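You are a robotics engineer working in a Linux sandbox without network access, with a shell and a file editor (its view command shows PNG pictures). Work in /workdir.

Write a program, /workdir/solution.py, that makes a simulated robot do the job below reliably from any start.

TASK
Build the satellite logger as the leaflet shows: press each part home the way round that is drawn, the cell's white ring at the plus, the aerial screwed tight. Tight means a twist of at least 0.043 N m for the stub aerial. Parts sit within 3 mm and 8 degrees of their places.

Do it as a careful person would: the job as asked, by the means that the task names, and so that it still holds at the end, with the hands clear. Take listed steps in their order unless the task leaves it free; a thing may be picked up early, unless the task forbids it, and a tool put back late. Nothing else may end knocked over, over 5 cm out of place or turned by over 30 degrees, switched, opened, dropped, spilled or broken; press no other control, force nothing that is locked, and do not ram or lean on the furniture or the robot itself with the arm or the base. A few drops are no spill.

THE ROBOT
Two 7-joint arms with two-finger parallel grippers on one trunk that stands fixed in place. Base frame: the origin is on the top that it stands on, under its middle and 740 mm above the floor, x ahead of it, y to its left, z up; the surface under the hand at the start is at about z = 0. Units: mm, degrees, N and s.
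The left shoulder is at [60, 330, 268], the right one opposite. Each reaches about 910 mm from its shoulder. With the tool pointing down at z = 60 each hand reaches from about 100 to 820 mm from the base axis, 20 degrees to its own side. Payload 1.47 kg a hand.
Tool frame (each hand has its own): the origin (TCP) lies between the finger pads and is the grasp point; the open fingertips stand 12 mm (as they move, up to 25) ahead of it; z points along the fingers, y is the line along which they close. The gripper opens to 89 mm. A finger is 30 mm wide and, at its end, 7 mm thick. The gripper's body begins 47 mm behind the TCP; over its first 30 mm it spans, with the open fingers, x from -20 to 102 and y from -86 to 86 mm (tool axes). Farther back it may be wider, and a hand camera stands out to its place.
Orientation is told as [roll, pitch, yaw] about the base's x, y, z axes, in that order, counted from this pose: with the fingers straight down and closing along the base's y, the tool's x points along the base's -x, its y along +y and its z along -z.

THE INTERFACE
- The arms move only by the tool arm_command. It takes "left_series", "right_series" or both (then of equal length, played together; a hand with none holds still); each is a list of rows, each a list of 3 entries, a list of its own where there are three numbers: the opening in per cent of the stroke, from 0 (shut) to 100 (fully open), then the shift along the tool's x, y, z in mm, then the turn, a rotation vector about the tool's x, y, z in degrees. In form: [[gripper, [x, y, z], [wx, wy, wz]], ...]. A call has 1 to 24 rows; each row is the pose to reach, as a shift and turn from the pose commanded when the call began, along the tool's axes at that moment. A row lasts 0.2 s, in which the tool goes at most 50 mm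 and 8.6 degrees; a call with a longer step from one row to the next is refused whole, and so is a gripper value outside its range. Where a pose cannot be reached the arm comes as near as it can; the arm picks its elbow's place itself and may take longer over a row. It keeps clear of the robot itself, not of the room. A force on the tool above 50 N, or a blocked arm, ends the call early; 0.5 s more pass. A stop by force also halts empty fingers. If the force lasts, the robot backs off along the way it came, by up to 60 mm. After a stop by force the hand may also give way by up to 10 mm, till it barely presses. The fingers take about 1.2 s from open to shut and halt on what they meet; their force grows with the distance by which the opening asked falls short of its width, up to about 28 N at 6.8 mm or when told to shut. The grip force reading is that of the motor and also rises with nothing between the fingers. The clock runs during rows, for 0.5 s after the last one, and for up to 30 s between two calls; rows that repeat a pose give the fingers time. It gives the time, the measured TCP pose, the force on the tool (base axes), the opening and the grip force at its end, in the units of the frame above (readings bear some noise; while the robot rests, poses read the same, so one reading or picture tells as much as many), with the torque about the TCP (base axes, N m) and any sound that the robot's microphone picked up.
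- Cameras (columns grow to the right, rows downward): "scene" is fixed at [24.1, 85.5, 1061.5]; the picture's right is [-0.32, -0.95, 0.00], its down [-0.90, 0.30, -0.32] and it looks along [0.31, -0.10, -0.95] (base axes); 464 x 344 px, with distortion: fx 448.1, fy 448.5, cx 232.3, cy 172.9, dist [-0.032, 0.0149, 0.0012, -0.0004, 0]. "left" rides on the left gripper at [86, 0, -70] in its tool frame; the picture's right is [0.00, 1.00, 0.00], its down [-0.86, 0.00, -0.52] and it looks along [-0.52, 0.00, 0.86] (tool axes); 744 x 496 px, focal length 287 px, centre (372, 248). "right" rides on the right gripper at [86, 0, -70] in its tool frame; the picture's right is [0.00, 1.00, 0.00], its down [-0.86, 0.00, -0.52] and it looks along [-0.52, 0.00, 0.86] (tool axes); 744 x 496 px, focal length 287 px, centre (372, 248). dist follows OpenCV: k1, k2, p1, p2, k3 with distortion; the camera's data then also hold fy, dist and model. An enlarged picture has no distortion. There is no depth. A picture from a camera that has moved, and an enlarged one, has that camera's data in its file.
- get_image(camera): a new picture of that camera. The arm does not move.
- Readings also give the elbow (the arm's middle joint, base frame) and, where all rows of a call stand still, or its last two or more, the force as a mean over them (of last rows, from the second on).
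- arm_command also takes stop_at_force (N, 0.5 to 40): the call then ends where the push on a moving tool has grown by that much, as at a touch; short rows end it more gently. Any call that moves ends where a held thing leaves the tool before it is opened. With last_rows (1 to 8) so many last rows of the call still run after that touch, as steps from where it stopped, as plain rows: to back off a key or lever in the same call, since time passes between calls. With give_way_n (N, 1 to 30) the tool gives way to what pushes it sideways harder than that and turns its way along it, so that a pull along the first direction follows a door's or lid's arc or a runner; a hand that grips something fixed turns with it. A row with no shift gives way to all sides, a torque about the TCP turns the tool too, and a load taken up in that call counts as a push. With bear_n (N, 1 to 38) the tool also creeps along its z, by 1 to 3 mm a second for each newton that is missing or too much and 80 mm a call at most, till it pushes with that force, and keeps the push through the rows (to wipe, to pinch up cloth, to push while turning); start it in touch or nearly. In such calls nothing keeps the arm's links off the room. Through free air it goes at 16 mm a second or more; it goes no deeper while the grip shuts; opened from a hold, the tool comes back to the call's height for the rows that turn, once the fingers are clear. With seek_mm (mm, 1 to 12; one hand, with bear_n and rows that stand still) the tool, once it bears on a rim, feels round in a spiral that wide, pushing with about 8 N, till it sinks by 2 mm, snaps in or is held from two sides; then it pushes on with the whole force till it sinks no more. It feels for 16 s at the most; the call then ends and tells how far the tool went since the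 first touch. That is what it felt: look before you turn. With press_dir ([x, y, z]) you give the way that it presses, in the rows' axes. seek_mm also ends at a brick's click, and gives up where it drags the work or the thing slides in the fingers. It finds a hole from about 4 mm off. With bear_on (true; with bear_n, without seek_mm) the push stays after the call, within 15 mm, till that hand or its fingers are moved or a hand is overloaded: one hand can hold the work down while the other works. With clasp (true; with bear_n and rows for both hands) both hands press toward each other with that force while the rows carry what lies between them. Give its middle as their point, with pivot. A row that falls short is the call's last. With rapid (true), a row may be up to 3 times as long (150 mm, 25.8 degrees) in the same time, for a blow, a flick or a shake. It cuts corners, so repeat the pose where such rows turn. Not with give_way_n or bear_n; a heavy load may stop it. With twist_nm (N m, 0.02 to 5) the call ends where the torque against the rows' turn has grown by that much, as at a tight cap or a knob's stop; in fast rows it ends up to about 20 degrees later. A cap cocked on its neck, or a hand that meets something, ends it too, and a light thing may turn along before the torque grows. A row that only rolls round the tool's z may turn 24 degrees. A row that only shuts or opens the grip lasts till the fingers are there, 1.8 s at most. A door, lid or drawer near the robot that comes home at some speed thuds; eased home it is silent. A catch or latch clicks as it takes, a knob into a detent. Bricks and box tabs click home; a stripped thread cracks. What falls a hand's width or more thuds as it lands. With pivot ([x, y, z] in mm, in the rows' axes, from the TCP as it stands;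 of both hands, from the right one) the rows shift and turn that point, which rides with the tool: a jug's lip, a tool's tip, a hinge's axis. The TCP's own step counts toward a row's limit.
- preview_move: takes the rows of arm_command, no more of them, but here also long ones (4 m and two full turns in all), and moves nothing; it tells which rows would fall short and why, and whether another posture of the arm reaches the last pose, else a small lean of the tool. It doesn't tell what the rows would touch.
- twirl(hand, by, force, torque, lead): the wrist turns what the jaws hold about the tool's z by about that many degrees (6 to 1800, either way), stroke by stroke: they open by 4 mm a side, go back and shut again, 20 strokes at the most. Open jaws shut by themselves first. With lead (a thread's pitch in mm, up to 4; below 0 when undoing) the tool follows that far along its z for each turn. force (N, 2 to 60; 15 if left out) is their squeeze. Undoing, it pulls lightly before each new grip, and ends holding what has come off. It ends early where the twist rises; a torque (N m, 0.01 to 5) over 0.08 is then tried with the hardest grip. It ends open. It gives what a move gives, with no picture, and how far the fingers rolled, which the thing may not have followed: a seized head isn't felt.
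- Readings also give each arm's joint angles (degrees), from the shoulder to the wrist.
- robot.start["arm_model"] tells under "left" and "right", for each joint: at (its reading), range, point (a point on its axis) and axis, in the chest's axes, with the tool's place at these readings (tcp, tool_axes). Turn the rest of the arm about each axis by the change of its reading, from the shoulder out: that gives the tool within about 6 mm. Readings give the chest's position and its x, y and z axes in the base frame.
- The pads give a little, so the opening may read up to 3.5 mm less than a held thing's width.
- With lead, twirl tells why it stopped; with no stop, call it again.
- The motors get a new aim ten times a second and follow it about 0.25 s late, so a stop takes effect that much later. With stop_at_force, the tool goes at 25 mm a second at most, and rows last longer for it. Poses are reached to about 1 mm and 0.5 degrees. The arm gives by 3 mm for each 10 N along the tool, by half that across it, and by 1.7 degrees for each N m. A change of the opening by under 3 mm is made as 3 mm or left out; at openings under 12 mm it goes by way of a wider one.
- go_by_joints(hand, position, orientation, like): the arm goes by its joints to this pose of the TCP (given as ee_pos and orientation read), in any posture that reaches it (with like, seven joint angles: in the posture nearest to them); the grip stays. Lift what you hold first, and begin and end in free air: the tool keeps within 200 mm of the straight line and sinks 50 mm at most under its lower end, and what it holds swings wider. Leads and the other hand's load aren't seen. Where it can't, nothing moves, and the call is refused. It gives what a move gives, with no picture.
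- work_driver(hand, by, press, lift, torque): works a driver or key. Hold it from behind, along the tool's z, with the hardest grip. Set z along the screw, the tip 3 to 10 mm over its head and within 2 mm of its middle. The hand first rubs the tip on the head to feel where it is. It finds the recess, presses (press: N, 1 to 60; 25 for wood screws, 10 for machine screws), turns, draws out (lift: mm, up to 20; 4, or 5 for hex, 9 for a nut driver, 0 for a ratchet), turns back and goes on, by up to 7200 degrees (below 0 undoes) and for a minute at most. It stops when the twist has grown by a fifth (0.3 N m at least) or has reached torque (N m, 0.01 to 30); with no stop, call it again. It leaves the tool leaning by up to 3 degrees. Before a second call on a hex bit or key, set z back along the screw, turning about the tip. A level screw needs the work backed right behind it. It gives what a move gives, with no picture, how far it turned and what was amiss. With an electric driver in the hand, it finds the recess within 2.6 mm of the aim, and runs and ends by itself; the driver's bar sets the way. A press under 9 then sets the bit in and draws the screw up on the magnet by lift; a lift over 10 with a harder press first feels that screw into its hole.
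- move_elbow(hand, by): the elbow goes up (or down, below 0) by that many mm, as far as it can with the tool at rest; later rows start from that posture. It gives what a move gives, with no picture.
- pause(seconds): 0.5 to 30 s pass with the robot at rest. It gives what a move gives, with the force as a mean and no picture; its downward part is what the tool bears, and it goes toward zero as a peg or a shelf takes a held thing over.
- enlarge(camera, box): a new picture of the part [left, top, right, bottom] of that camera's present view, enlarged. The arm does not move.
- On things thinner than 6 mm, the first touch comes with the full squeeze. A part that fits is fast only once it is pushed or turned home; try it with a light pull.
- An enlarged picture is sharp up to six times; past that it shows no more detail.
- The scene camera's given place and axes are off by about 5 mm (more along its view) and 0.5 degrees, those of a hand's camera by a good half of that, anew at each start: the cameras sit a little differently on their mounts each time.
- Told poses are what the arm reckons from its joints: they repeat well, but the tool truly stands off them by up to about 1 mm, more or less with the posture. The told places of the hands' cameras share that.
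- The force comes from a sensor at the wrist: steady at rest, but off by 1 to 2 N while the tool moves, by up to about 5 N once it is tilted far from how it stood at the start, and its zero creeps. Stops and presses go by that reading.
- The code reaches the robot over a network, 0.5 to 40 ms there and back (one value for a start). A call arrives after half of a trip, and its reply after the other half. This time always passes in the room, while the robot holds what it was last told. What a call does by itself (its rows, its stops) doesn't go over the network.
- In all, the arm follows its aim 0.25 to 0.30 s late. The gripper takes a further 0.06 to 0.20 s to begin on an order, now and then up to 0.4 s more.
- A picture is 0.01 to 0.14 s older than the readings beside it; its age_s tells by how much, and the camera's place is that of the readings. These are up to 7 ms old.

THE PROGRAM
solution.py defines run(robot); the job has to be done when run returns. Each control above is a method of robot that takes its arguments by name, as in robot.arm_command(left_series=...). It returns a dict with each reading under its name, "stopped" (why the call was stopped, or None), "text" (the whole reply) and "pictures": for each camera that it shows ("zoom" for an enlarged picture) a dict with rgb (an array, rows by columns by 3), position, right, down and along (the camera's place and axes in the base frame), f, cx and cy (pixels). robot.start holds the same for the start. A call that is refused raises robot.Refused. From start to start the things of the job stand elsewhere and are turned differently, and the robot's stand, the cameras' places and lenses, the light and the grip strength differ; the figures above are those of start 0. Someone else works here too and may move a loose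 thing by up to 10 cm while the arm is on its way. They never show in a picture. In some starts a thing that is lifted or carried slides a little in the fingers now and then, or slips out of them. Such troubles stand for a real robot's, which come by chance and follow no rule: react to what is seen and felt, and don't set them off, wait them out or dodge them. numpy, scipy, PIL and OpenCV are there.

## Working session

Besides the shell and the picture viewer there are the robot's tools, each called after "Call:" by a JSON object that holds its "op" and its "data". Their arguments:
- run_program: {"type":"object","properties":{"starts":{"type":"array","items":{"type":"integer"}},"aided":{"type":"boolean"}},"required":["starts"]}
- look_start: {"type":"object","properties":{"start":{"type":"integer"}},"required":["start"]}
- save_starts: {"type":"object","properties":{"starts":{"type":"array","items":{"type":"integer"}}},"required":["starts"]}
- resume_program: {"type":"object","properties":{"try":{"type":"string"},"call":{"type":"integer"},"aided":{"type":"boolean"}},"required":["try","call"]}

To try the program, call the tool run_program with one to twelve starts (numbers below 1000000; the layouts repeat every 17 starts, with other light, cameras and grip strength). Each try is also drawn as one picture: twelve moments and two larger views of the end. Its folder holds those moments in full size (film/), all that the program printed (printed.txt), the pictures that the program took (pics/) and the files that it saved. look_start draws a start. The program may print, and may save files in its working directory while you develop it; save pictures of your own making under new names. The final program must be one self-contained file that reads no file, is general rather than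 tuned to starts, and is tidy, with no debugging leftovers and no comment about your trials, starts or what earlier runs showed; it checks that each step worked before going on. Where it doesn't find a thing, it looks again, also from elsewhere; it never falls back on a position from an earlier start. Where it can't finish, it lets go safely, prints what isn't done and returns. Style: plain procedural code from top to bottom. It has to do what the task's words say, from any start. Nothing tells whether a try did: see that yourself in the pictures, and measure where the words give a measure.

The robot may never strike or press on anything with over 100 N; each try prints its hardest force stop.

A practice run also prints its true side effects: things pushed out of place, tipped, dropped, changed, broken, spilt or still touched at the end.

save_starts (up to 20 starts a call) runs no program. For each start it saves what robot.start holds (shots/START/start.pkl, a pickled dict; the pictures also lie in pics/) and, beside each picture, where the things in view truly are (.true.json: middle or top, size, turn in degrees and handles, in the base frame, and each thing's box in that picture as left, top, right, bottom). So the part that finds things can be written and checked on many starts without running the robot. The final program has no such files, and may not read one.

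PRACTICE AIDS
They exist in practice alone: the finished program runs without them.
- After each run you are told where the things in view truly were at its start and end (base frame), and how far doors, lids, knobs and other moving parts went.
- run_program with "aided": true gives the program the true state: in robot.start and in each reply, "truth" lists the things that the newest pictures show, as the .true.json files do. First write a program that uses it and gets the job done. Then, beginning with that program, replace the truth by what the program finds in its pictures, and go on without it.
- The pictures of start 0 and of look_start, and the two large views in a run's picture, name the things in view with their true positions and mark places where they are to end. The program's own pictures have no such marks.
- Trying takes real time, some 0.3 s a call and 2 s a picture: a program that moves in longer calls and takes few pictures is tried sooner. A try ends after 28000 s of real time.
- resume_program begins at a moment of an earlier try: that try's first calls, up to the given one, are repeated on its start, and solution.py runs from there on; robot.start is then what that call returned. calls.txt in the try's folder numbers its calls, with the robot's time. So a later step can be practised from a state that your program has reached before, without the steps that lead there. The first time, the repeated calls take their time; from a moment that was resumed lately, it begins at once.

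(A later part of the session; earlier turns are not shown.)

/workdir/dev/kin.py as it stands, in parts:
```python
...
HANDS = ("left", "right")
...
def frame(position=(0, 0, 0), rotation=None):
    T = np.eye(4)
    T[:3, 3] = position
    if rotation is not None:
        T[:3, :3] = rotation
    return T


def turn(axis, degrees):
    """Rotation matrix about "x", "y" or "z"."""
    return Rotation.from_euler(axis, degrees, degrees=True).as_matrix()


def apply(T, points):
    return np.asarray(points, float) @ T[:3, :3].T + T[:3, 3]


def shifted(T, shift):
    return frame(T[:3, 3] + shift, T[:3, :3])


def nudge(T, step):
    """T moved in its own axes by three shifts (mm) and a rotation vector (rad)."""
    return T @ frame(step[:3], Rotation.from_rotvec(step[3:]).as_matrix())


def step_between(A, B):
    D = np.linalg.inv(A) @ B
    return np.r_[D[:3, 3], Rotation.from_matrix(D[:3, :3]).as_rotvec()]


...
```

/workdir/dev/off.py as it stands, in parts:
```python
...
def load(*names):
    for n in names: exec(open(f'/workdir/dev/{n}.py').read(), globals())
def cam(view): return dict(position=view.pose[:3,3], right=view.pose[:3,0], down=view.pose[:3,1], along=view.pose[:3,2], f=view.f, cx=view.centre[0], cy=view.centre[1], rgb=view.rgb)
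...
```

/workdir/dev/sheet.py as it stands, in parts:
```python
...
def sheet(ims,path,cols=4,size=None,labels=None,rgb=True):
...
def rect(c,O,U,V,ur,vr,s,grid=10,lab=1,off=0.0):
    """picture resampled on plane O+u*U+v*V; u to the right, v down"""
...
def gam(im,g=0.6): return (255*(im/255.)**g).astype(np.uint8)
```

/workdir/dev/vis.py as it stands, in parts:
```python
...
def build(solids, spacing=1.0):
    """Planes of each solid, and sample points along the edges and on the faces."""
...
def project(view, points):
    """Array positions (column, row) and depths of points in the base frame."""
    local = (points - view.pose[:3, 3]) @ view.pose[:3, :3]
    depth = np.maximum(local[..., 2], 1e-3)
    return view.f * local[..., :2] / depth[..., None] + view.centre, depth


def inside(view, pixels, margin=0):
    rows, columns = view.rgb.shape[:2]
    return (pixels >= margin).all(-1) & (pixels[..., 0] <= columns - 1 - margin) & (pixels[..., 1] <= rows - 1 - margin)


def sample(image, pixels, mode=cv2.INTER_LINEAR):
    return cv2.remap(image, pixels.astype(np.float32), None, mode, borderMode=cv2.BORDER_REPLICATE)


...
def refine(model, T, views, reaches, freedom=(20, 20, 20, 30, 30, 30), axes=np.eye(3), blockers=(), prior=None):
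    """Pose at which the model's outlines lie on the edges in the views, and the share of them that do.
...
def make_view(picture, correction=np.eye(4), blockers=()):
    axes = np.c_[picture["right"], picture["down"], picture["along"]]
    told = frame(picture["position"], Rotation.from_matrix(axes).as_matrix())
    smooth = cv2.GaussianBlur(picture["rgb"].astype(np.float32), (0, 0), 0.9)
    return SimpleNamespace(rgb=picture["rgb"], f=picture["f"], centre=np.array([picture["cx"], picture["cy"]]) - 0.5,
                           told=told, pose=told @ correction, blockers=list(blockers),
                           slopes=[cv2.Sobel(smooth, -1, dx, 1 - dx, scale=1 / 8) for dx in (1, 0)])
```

View /workdir/tmp/a.png

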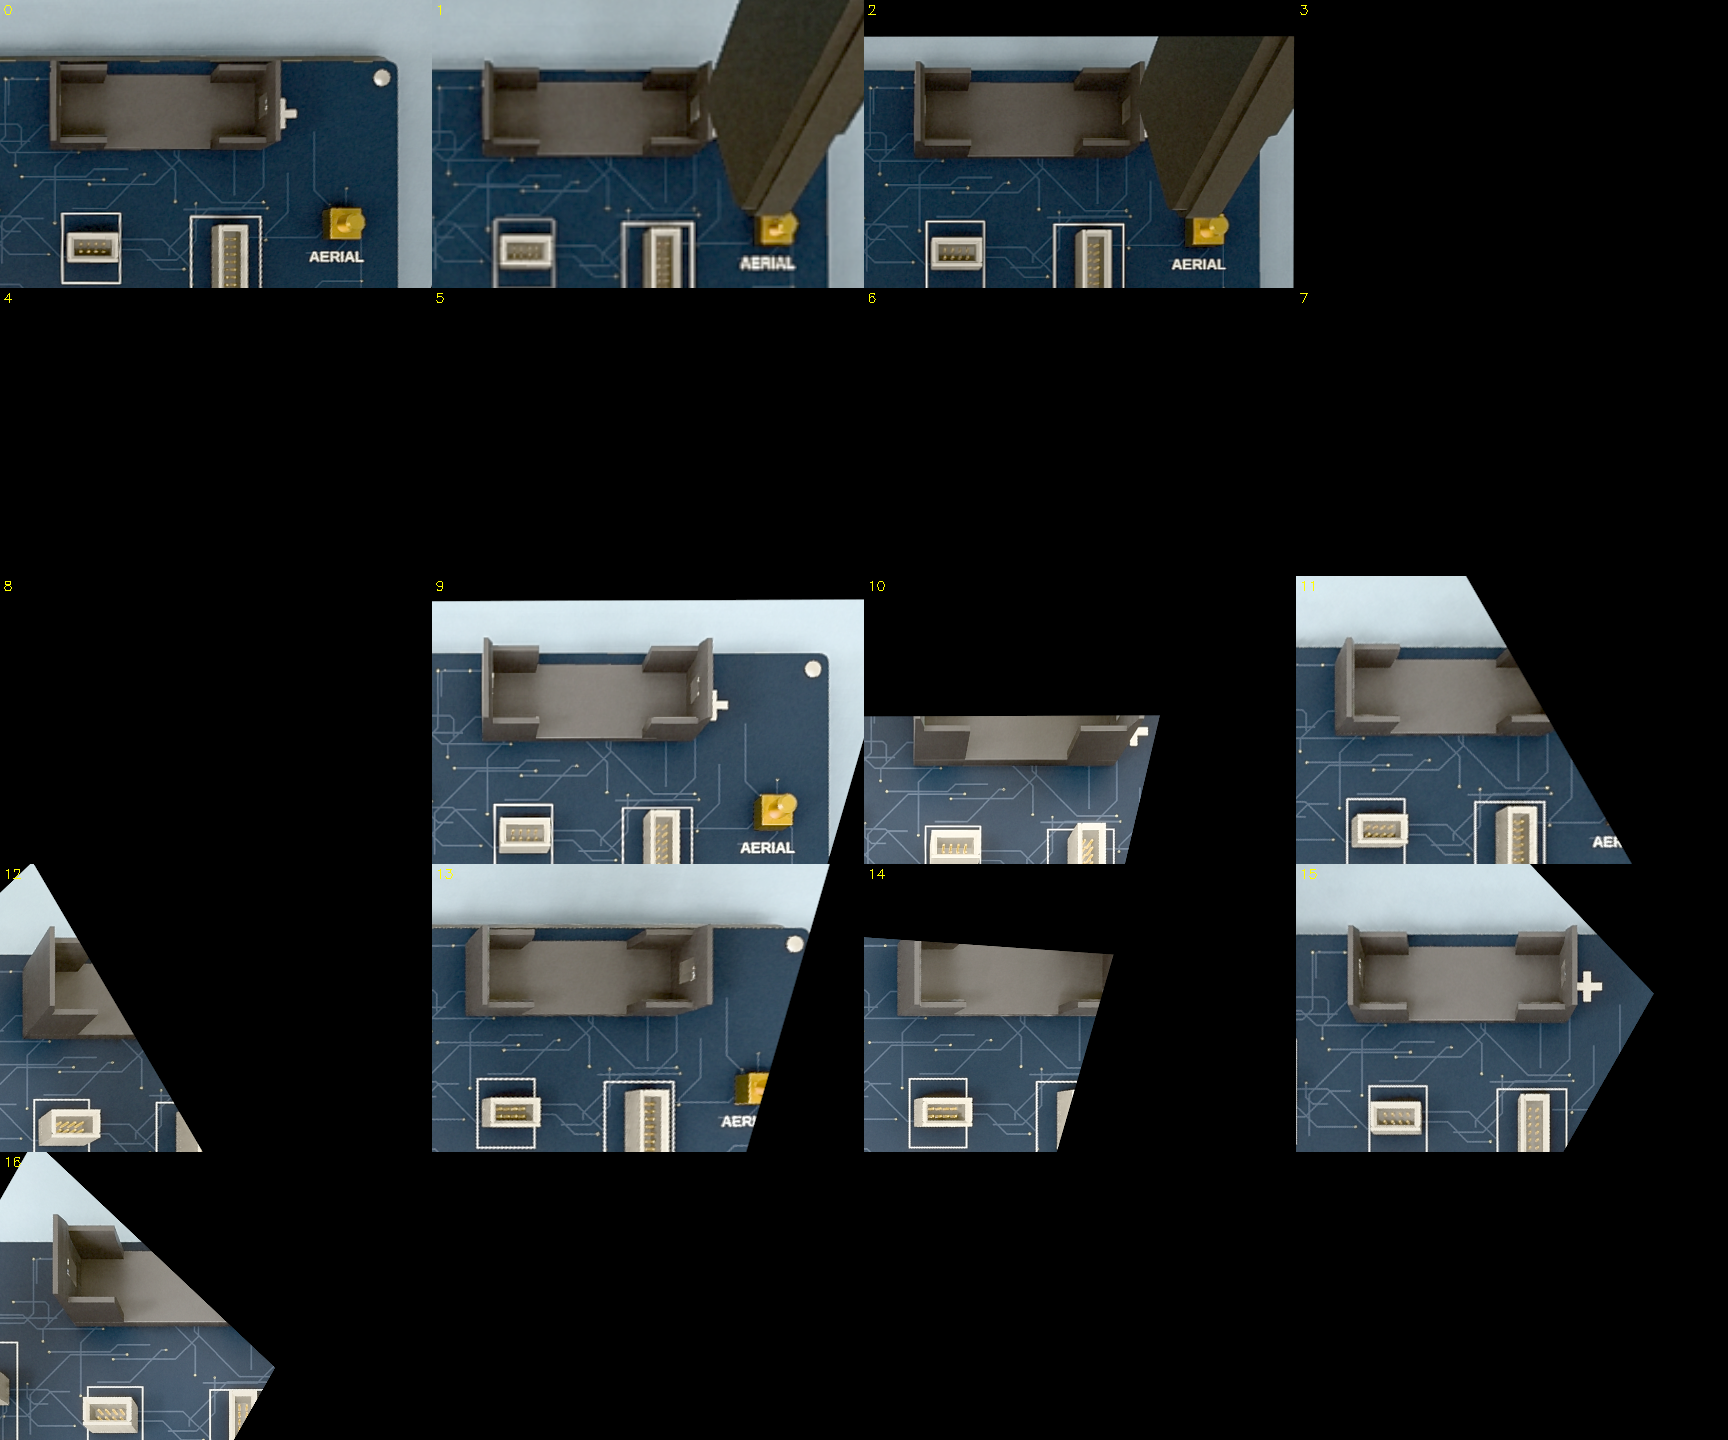

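```bash
cd /workdir
cat > tmp/p0.py <<'EOF'
exec(open('dev/off.py').read()); load('kin','vis')
C=pickle.load(open('runs/004_start0/close.pkl','rb'))
print([(n,p['rgb'].shape,round(p['f'])) for n,p in C])
ims=[gam(p['rgb'][:,124:620],0.7) for n,p in C]
sheet(ims[:12],'tmp/a.png',4,size=(440,440),labels=[n for n,p in C]); sheet(ims[12:],'tmp/b.png',4,size=(440,440),labels=[n for n,p in C][12:])
EOF
python3 tmp/p0.py
```

```text
[('logger controller', (496, 744, 3), 906), ('logger controller', (496, 744, 3), 1250), ('logger display', (496, 744, 3), 1208), ('logger display', (496, 744, 3), 1696), ('satellite receiver', (496, 744, 3), 1228), ('satellite receiver', (496, 744, 3), 1495), ('motion sensor', (496, 744, 3), 1197), ('motion sensor', (496, 744, 3), 1696), ('memory module', (496, 744, 3), 1311), ('memory module', (496, 744, 3), 1738), ('radio module', (496, 744, 3), 1236), ('radio module', (496, 744, 3), 1696), ('charging module', (496, 744, 3), 1406), ('charging module', (496, 744, 3), 1738), ('menu encoder', (496, 744, 3), 1397), ('menu encoder', (496, 744, 3), 1683), ('screw terminal', (496, 744, 3), 1619), ('screw terminal', (496, 744, 3), 1738), ('screw terminal', (496, 744, 3), 1406), ('screw terminal', (496, 744, 3), 1738), ('menu knob', (496, 744, 3), 1383), ('menu knob', (496, 744, 3), 1738), ('stub aerial', (496, 744, 3), 848), ('stub aerial', (496, 744, 3), 1194), ('logger cell', (496, 744, 3), 956), ('logger cell', (496, 744, 3), 1307)]
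```

View /workdir/tmp/a.png

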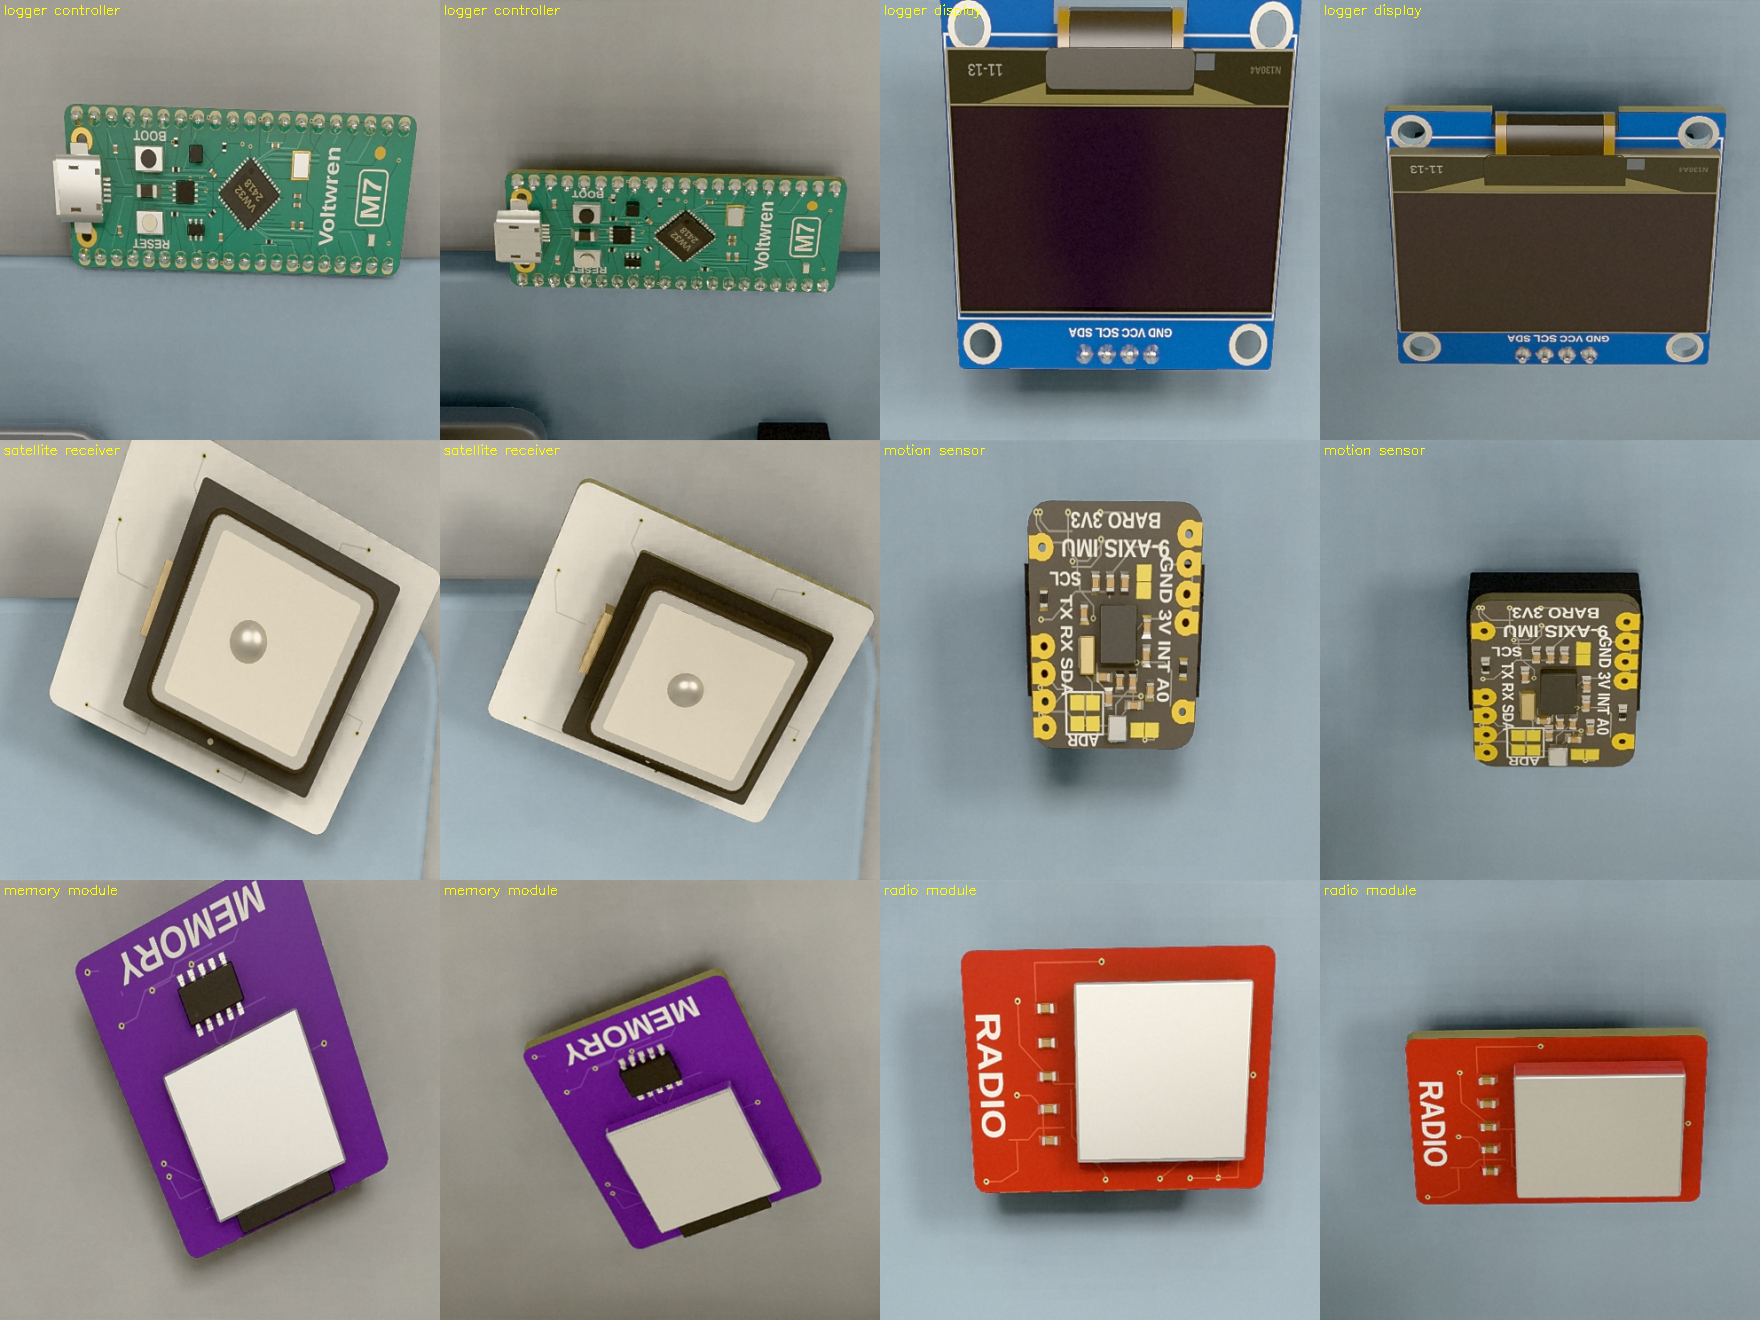

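View /workdir/tmp/b.png

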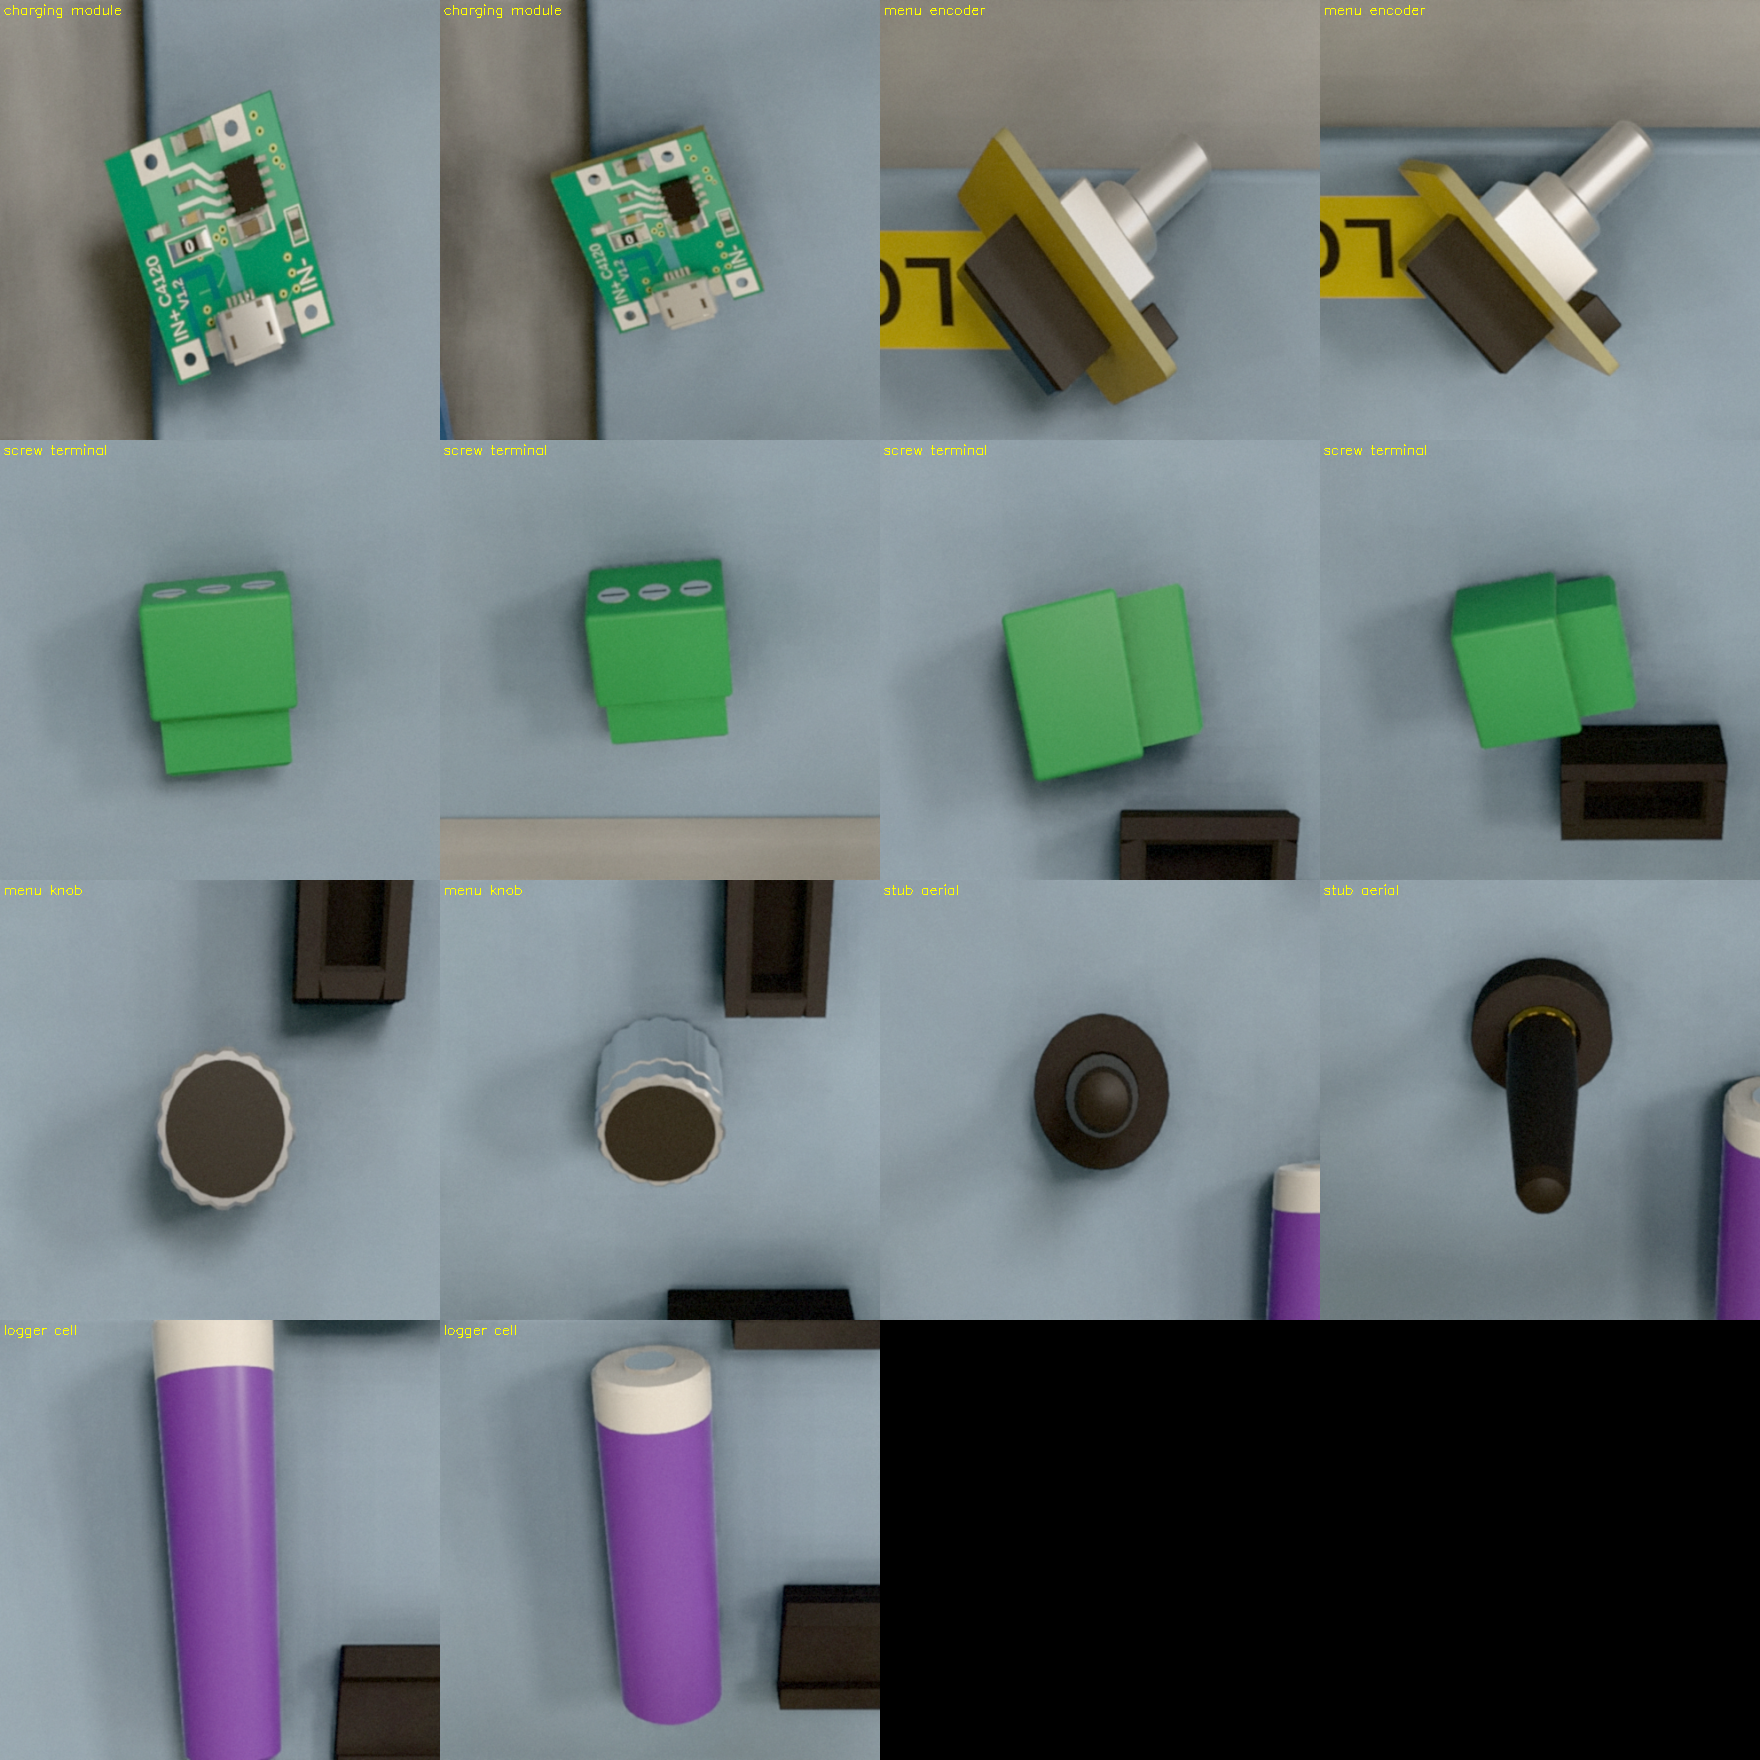

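```bash
cd /workdir && cat > tmp/s0.py <<'EOF'
exec(open('dev/off.py').read()); load('kin','vis')
s=int(sys.argv[1])
D=pickle.load(open(f'runs/010_start{s}/data.pkl','rb'))
for p in D['survey']: print(p['hand'],p['tool'][:3,3],p['position'],p['along'],p['rgb'].mean((0,1)))
print([(t['name'],t['centre'],t['yaw']) for t in D['things'] if t['name'] in('leaflet','logger work board')])
sheet([p['rgb'] for p in D['survey']],'tmp/a.png',3,size=(600,400))
EOF
python3 tmp/s0.py 14
```

```text
left [400.3 131.7 240.4] [487.2 131.1 308.7] [-0.52 -0.   -0.86] [113.63 116.64 112.39]
left [399.3 -67.8 238.6] [486.1 -69.5 307.1] [-0.52  0.01 -0.85] [120.59 126.41 124.25]
left [239.4 -67.5 239.6] [325.9 -68.1 308.4] [-0.52 -0.   -0.86] [94.72 98.32 96.22]
left [260.2 132.1 240. ] [346.7 130.5 308.9] [-0.51  0.   -0.86] [111.68 114.46 109.76]
right [ 399.4 -467.4  240.5] [ 485.2 -467.3  311.4] [-0.51 -0.   -0.86] [107.45 112.43 110.61]
right [ 400.6 -267.6  239.9] [ 485.9 -267.8  310.3] [-0.51 -0.   -0.86] [112.84 117.35 114.7 ]
right [ 240.5 -268.4  240.3] [ 325.9 -268.6  310.4] [-0.52  0.   -0.86] [109.41 112.03 107.54]
right [ 259.  -468.9  240.4] [ 345.1 -469.5  310.1] [-0.52  0.   -0.85] [105.78 110.22 107.73]
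[('logger work board', [338.0, -168.0, 9.0], -90.0), ('logger work board', [338.0, -168.0, 9.0], -90.0), ('logger work board', [338.0, -168.0, 9.0], -90.0), ('leaflet', [608.0, -168.0, 133.0], -90.0)]
```

View /workdir/tmp/a.png

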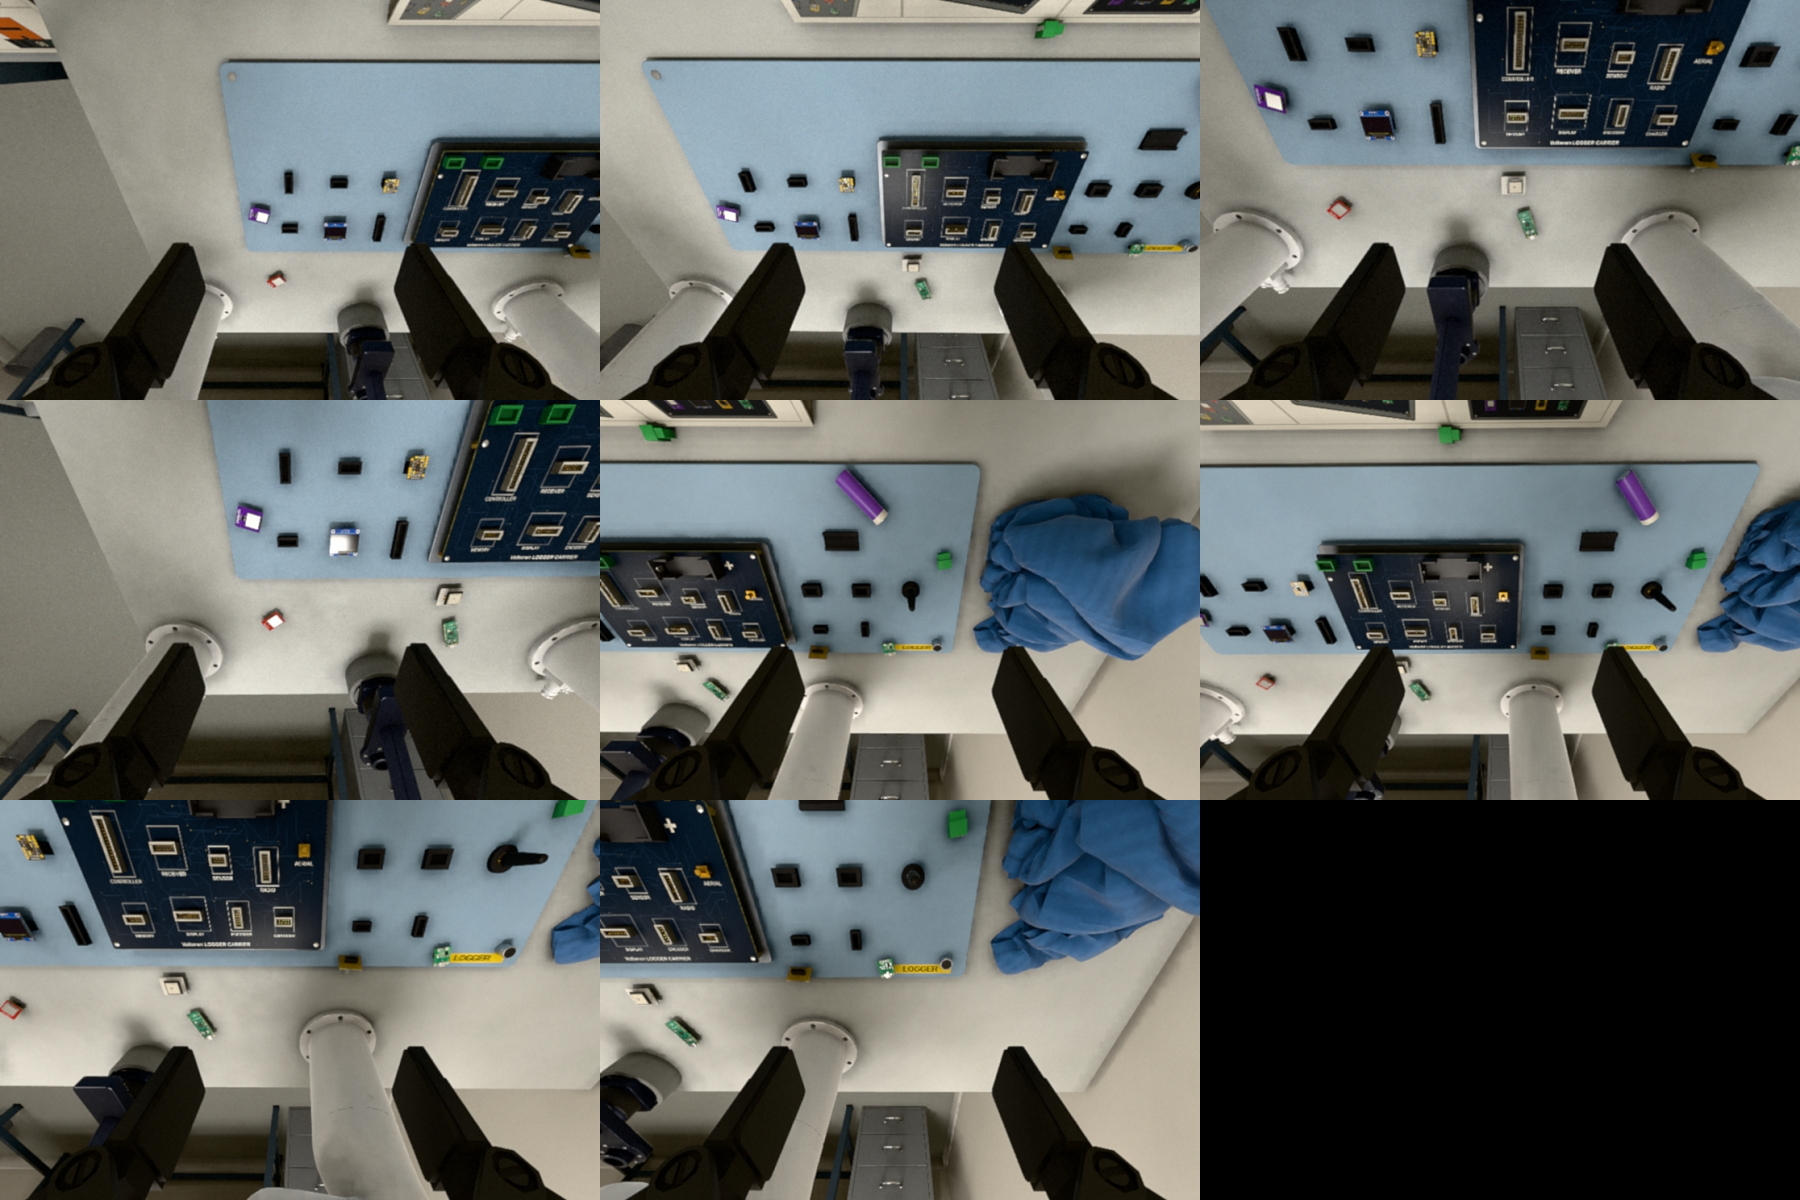

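```bash
cd /workdir && cat > dev/models.py <<'EOF'


BOARD_TOP = 31.0
SOCKET_TOP = 9.2
# module: its place on the carrier, the size of its circuit board and the size of its socket
MODULES = {"receiver": (-30, 23, 28, 34, 23.8, 9.4), "controller": (-82, 25, 21, 52, 9.4, 44.2),
           "radio": (66, 7, 22, 32, 9.4, 26.4), "sensor": (20, 13, 18, 22, 16.2, 9.4),
           "display": (-22, -39, 36, 34, 28.9, 9.4), "memory": (-82, -43, 24, 30, 21.3, 9.4),
           "charger": (82, -45, 20, 25, 18.7, 9.4), "encoder": (32, -41, 22, 30, 9.4, 21.3)}


def carrier_solids():
    solids = [box("navy", 0, 0, 250, 158, -1.6, -0.03)]
    for x, y, width, depth, socket_width, socket_depth in MODULES.values():
        solids.append(box("white", x, y, socket_width, socket_depth, 0, SOCKET_TOP))
        for s in (-0.5, 0.5):
            solids.append(box("silk", x + s * (width + 1.7), y, 0.7, depth + 1.7, -0.03, 0.03))
            solids.append(box("silk", x, y + s * (depth + 1.7), width + 1.7, 0.7, -0.03, 0.03))
    solids += [box("green", x, 65, 19.5, 12.7, 0, SOCKET_TOP) for x in (-112, -66)]
    return solids
EOF
cat > tmp/cal.py <<'EOF'
exec(open('dev/off.py').read()); load('kin','vis','models')
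from scipy.optimize import least_squares
m=build(carrier_solids(),2.0)
pts=m.faces[np.array([m.solids[int(k)].colour=='silk' for k in m.faces[:,7]])&(m.faces[:,5]>0),:3]
def coarse(v,T0):
    g=v.rgb.astype(np.float32).mean(2); sc=v.f/project(v,T0[:3,3])[1]
    r=cv2.GaussianBlur(np.clip(g-cv2.GaussianBlur(g,(0,0),2*sc),0,40),(0,0),0.7*sc)
    G=np.array(np.meshgrid(np.arange(-9,9.1),np.arange(-9,9.1),np.arange(-6,6.1,2))).reshape(3,-1).T
    px=project(v,apply(T0,pts)[None]+G[:,None])[0]
    return shifted(T0,G[(sample(r,px)*inside(v,px)).sum(1).argmax()])
out={}
for s in (0,1,2,4,7,10,14,16):
    D=pickle.load(open(f'runs/010_start{s}/data.pkl','rb'))
    t=[x for x in D['things'] if 'carrier' in x['name']][0]
    T0=frame(np.r_[t['centre'][:2],31],turn('z',t['yaw']))
    for h in HANDS:
        V=[make_view(p) for p in D['cal'] if p['hand']==h]; obs=[]
        for v in V:
            T,sh=refine(m,coarse(v,T0),[v],(2,2,1.5,1,1,0.6),freedom=(5,5,5,2,2,2)); obs.append((v,T,sh))
        def res(x):
            X=nudge(np.eye(4),x[:6]); C=nudge(T0,x[6:12])
            return np.concatenate([step_between(C,v.told@X@np.linalg.inv(v.pose)@T)*[1,1,1,100,100,100]/0.25 for v,T,sh in obs]+[x[:3]/3,x[3:6]/0.006,[x[8]/0.3],x[9:11]/0.003])
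        r=least_squares(res,np.zeros(12)); print(s,h,np.round([o[2] for o in obs],2),r.x*np.tile([1,1,1,57,57,57],2),'rms %.2f'%(0.25*res(r.x)[:18].std()))
        out[s,h]=nudge(np.eye(4),r.x[:6])
pickle.dump(out,open('tmp/handeye.pkl','wb'))
EOF
time python3 tmp/cal.py
```

```text
0 left [0.83 0.71 0.8 ] [-1.97 -1.05  4.99 -0.26  0.05  0.06  0.62  1.04  0.05  0.    0.04 -0.17] rms 0.11
0 right [0.43 0.4  0.49] [-1.27  0.22 -4.49  0.01  0.18  0.13 -0.48  1.08 -0.04 -0.08 -0.11 -0.01] rms 0.09
1 left [0.73 0.69 0.77] [-1.13 -0.62 -3.97  0.09  0.21  0.14 -1.01  1.88 -0.03  0.1   0.04  0.13] rms 0.14
1 right [0.76 0.71 0.78] [ 0.07 -1.32 -3.64  0.09 -0.04 -0.03  1.07  0.97 -0.02  0.01 -0.09 -0.11] rms 0.10
2 left [0.73 0.48 0.8 ] [ 1.73  1.87 -0.49  0.25  0.17  0.08 -0.8   0.33  0.   -0.02  0.1   0.11] rms 0.92
2 right [0.7  0.76 0.71] [-0.55 -2.99 -0.83  0.19  0.15  0.11  0.28  2.05  0.01  0.12  0.01 -0.27] rms 0.14
4 left [0.72 0.75 0.73] [-5.75  1.74 -3.18 -0.17 -0.16 -0.03 -0.98  1.77 -0.04  0.06  0.14  0.43] rms 0.18
4 right [0.66 0.7  0.65] [ 2.29 -2.19  3.34  0.05  0.05 -0.01  0.29  1.32  0.04 -0.02 -0.01 -0.19] rms 0.18
7 left [0.78 0.69 0.78] [-1.7  -1.62  6.96  0.16  0.04  0.05  0.13 -0.3   0.07  0.1   0.07  0.17] rms 0.10
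7 right [0.75 0.71 0.76] [-0.48 -3.01  1.3  -0.06  0.16  0.1  -0.34  0.92  0.03  0.13 -0.02 -0.39] rms 0.22
10 left [0.71 0.61 0.7 ] [-2.86 -0.76 -3.58 -0.08  0.03  0.05  0.83  0.81 -0.03  0.13  0.02 -0.08] rms 0.14
10 right [0.76 0.71 0.76] [-1.22 -1.4  -1.04 -0.08 -0.08 -0.04 -0.08  0.42 -0.    0.07 -0.03  0.09] rms 0.13
14 left [0.64 0.51 0.59] [-0.14  1.24  9.45 -0.13  0.01  0.    1.3   1.06  0.08 -0.02 -0.06  0.  ] rms 0.24
14 right [0.66 0.57 0.59] [ 0.53 -0.89  9.94 -0.11 -0.03 -0.02 -0.    0.29  0.09 -0.11 -0.01  0.3 ] rms 0.08
16 left [0.67 0.73 0.68] [ 2.04  2.09 -0.39  0.18 -0.01 -0.04  0.3  -0.46 -0.02 -0.08  0.03 -0.71] rms 0.14
16 right [0.5  0.53 0.47] [-1.1  -1.47  7.79  0.05 -0.01  0.01 -0.78  0.64  0.07 -0.1  -0.12 -0.4 ] rms 0.20
real	0m10.392s
user	0m9.745s
sys	0m0.570s
```

```bash
cd /workdir && cat > dev/data.py <<'EOF'
HE=pickle.load(open('/workdir/tmp/handeye.pkl','rb'))
STARTS=(0,1,2,4,7,10,14,16)
DATA={s:pickle.load(open(f'/workdir/runs/010_start{s}/data.pkl','rb')) for s in STARTS}
def short(n): return [k for k in ('controller','display','receiver','sensor','memory','radio','charg','encoder','terminal','knob','aerial','cell') if k in n][0].replace('charg','charger')
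EOF
cat > tmp/p1.py <<'EOF'
exec(open('dev/off.py').read()); load('kin','vis','models','data')
for s in STARTS:
    print(s,'; '.join('%s t%d y%d %s'%(short(t['name'])[:4],t['tilt'],t['yaw'],[int(z) for z in t['foot_top_z']]) for t,ps in DATA[s]['close']))
C=pickle.load(open('runs/004_start0/close.pkl','rb'))
tr=[t for t,ps in DATA[0]['close']]
ims=[];lab=[]
for k in range(0,14,2):
    n,p=C[k]; t=[t for t in tr if t['name']==n][0]
    h='left' if k<12 else 'right'
    v=make_view(p,HE[0,p.get('hand',h)]); R=turn('z',t['yaw']); O=np.r_[t['centre'][:2],t['foot_top_z'][0]+8.6]
    ims.append(gam(rect(cam(v),O,R[:,0],-R[:,1],(-22,22),(-30,30),10,grid=5),0.7)); lab.append(n)
sheet(ims,'tmp/a.png',4,labels=lab)
EOF
python3 tmp/p1.py
```

```text
0 cont t0 y179 [0, 13]; disp t0 y-90 [12, 23]; sens t0 y-90 [12, 23]; memo t0 y-66 [0, 12]; radi t0 y1 [8, 21]; char t0 y110 [8, 21]; enco t112 y129 [0, 32]; term t90 y-85 [8, 21]; term t90 y12 [8, 21]; knob t0 y32 [8, 24]; aeri t0 y-90 [8, 63]; cell t0 y-177 [8, 26]
1 cont t0 y-155 [8, 21]; disp t0 y-90 [12, 23]; rece t0 y47 [0, 16]; sens t0 y-90 [12, 23]; memo t43 y90 [-1, 29]; radi t0 y144 [8, 21]; char t0 y-143 [0, 13]; enco t112 y-91 [0, 32]; term t90 y-60 [8, 21]; term t90 y121 [8, 21]; knob t0 y94 [8, 24]; aeri t0 y-90 [8, 63]; cell t11 y-98 [6, 28]
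2 cont t0 y-120 [0, 13]; disp t0 y-90 [12, 23]; sens t0 y-90 [12, 23]; memo t0 y110 [8, 20]; radi t44 y-145 [2, 27]; term t90 y-121 [8, 21]; enco t112 y-179 [-8, 24]; term t90 y-13 [8, 21]; aeri t0 y-90 [8, 63]; cell t3 y-90 [11, 31]
4 disp t0 y-90 [12, 23]; rece t0 y-166 [8, 24]; sens t0 y-90 [12, 23]; memo t0 y-47 [8, 20]; radi t0 y48 [8, 21]; enco t44 y-178 [-6, 32]; term t90 y121 [8, 21]; term t90 y66 [8, 21]; knob t0 y32 [8, 24]; aeri t0 y-90 [8, 63]; cell t3 y-90 [11, 31]
7 disp t0 y-90 [12, 23]; rece t30 y60 [1, 32]; sens t0 y-90 [12, 23]; memo t0 y-136 [8, 20]; radi t0 y99 [8, 21]; char t0 y-56 [8, 21]; enco t112 y136 [0, 32]; term t90 y171 [8, 21]; knob t0 y24 [0, 16]; aeri t0 y-90 [8, 63]; cell t0 y112 [8, 26]
10 cont t0 y20 [0, 13]; disp t0 y-90 [12, 23]; rece t0 y-24 [0, 16]; sens t0 y-90 [12, 23]; radi t0 y-151 [8, 21]; char t73 y171 [5, 28]; enco t0 y2 [0, 31]; term t90 y-49 [8, 21]; term t90 y-114 [8, 21]; aeri t0 y-90 [8, 63]; cell t11 y-103 [6, 28]
14 disp t0 y-90 [12, 23]; rece t0 y-178 [0, 16]; sens t0 y-90 [12, 23]; memo t0 y163 [8, 20]; radi t0 y-143 [0, 13]; char t0 y-79 [8, 21]; term t90 y-90 [0, 17]; term t90 y-80 [8, 21]; knob t0 y-32 [8, 24]; aeri t0 y-90 [8, 63]; cell t0 y-136 [8, 26]
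16 disp t0 y-90 [12, 23]; rece t0 y-172 [8, 24]; sens t0 y-90 [12, 23]; radi t0 y-90 [12, 25]; char t0 y-15 [8, 21]; enco t112 y160 [0, 32]; term t90 y78 [8, 21]; term t90 y81 [0, 17]; aeri t0 y-90 [8, 63]; cell t0 y119 [8, 26]Traceback (most recent call last):
  File "/workdir/tmp/p1.py", line 8, in <module>
    n,p=C[k]; t=[t for t in tr if t['name']==n][0]
                ~~~~~~~~~~~~~~~~~~~~~~~~~~~~~~~^^^
IndexError: list index out of range
```

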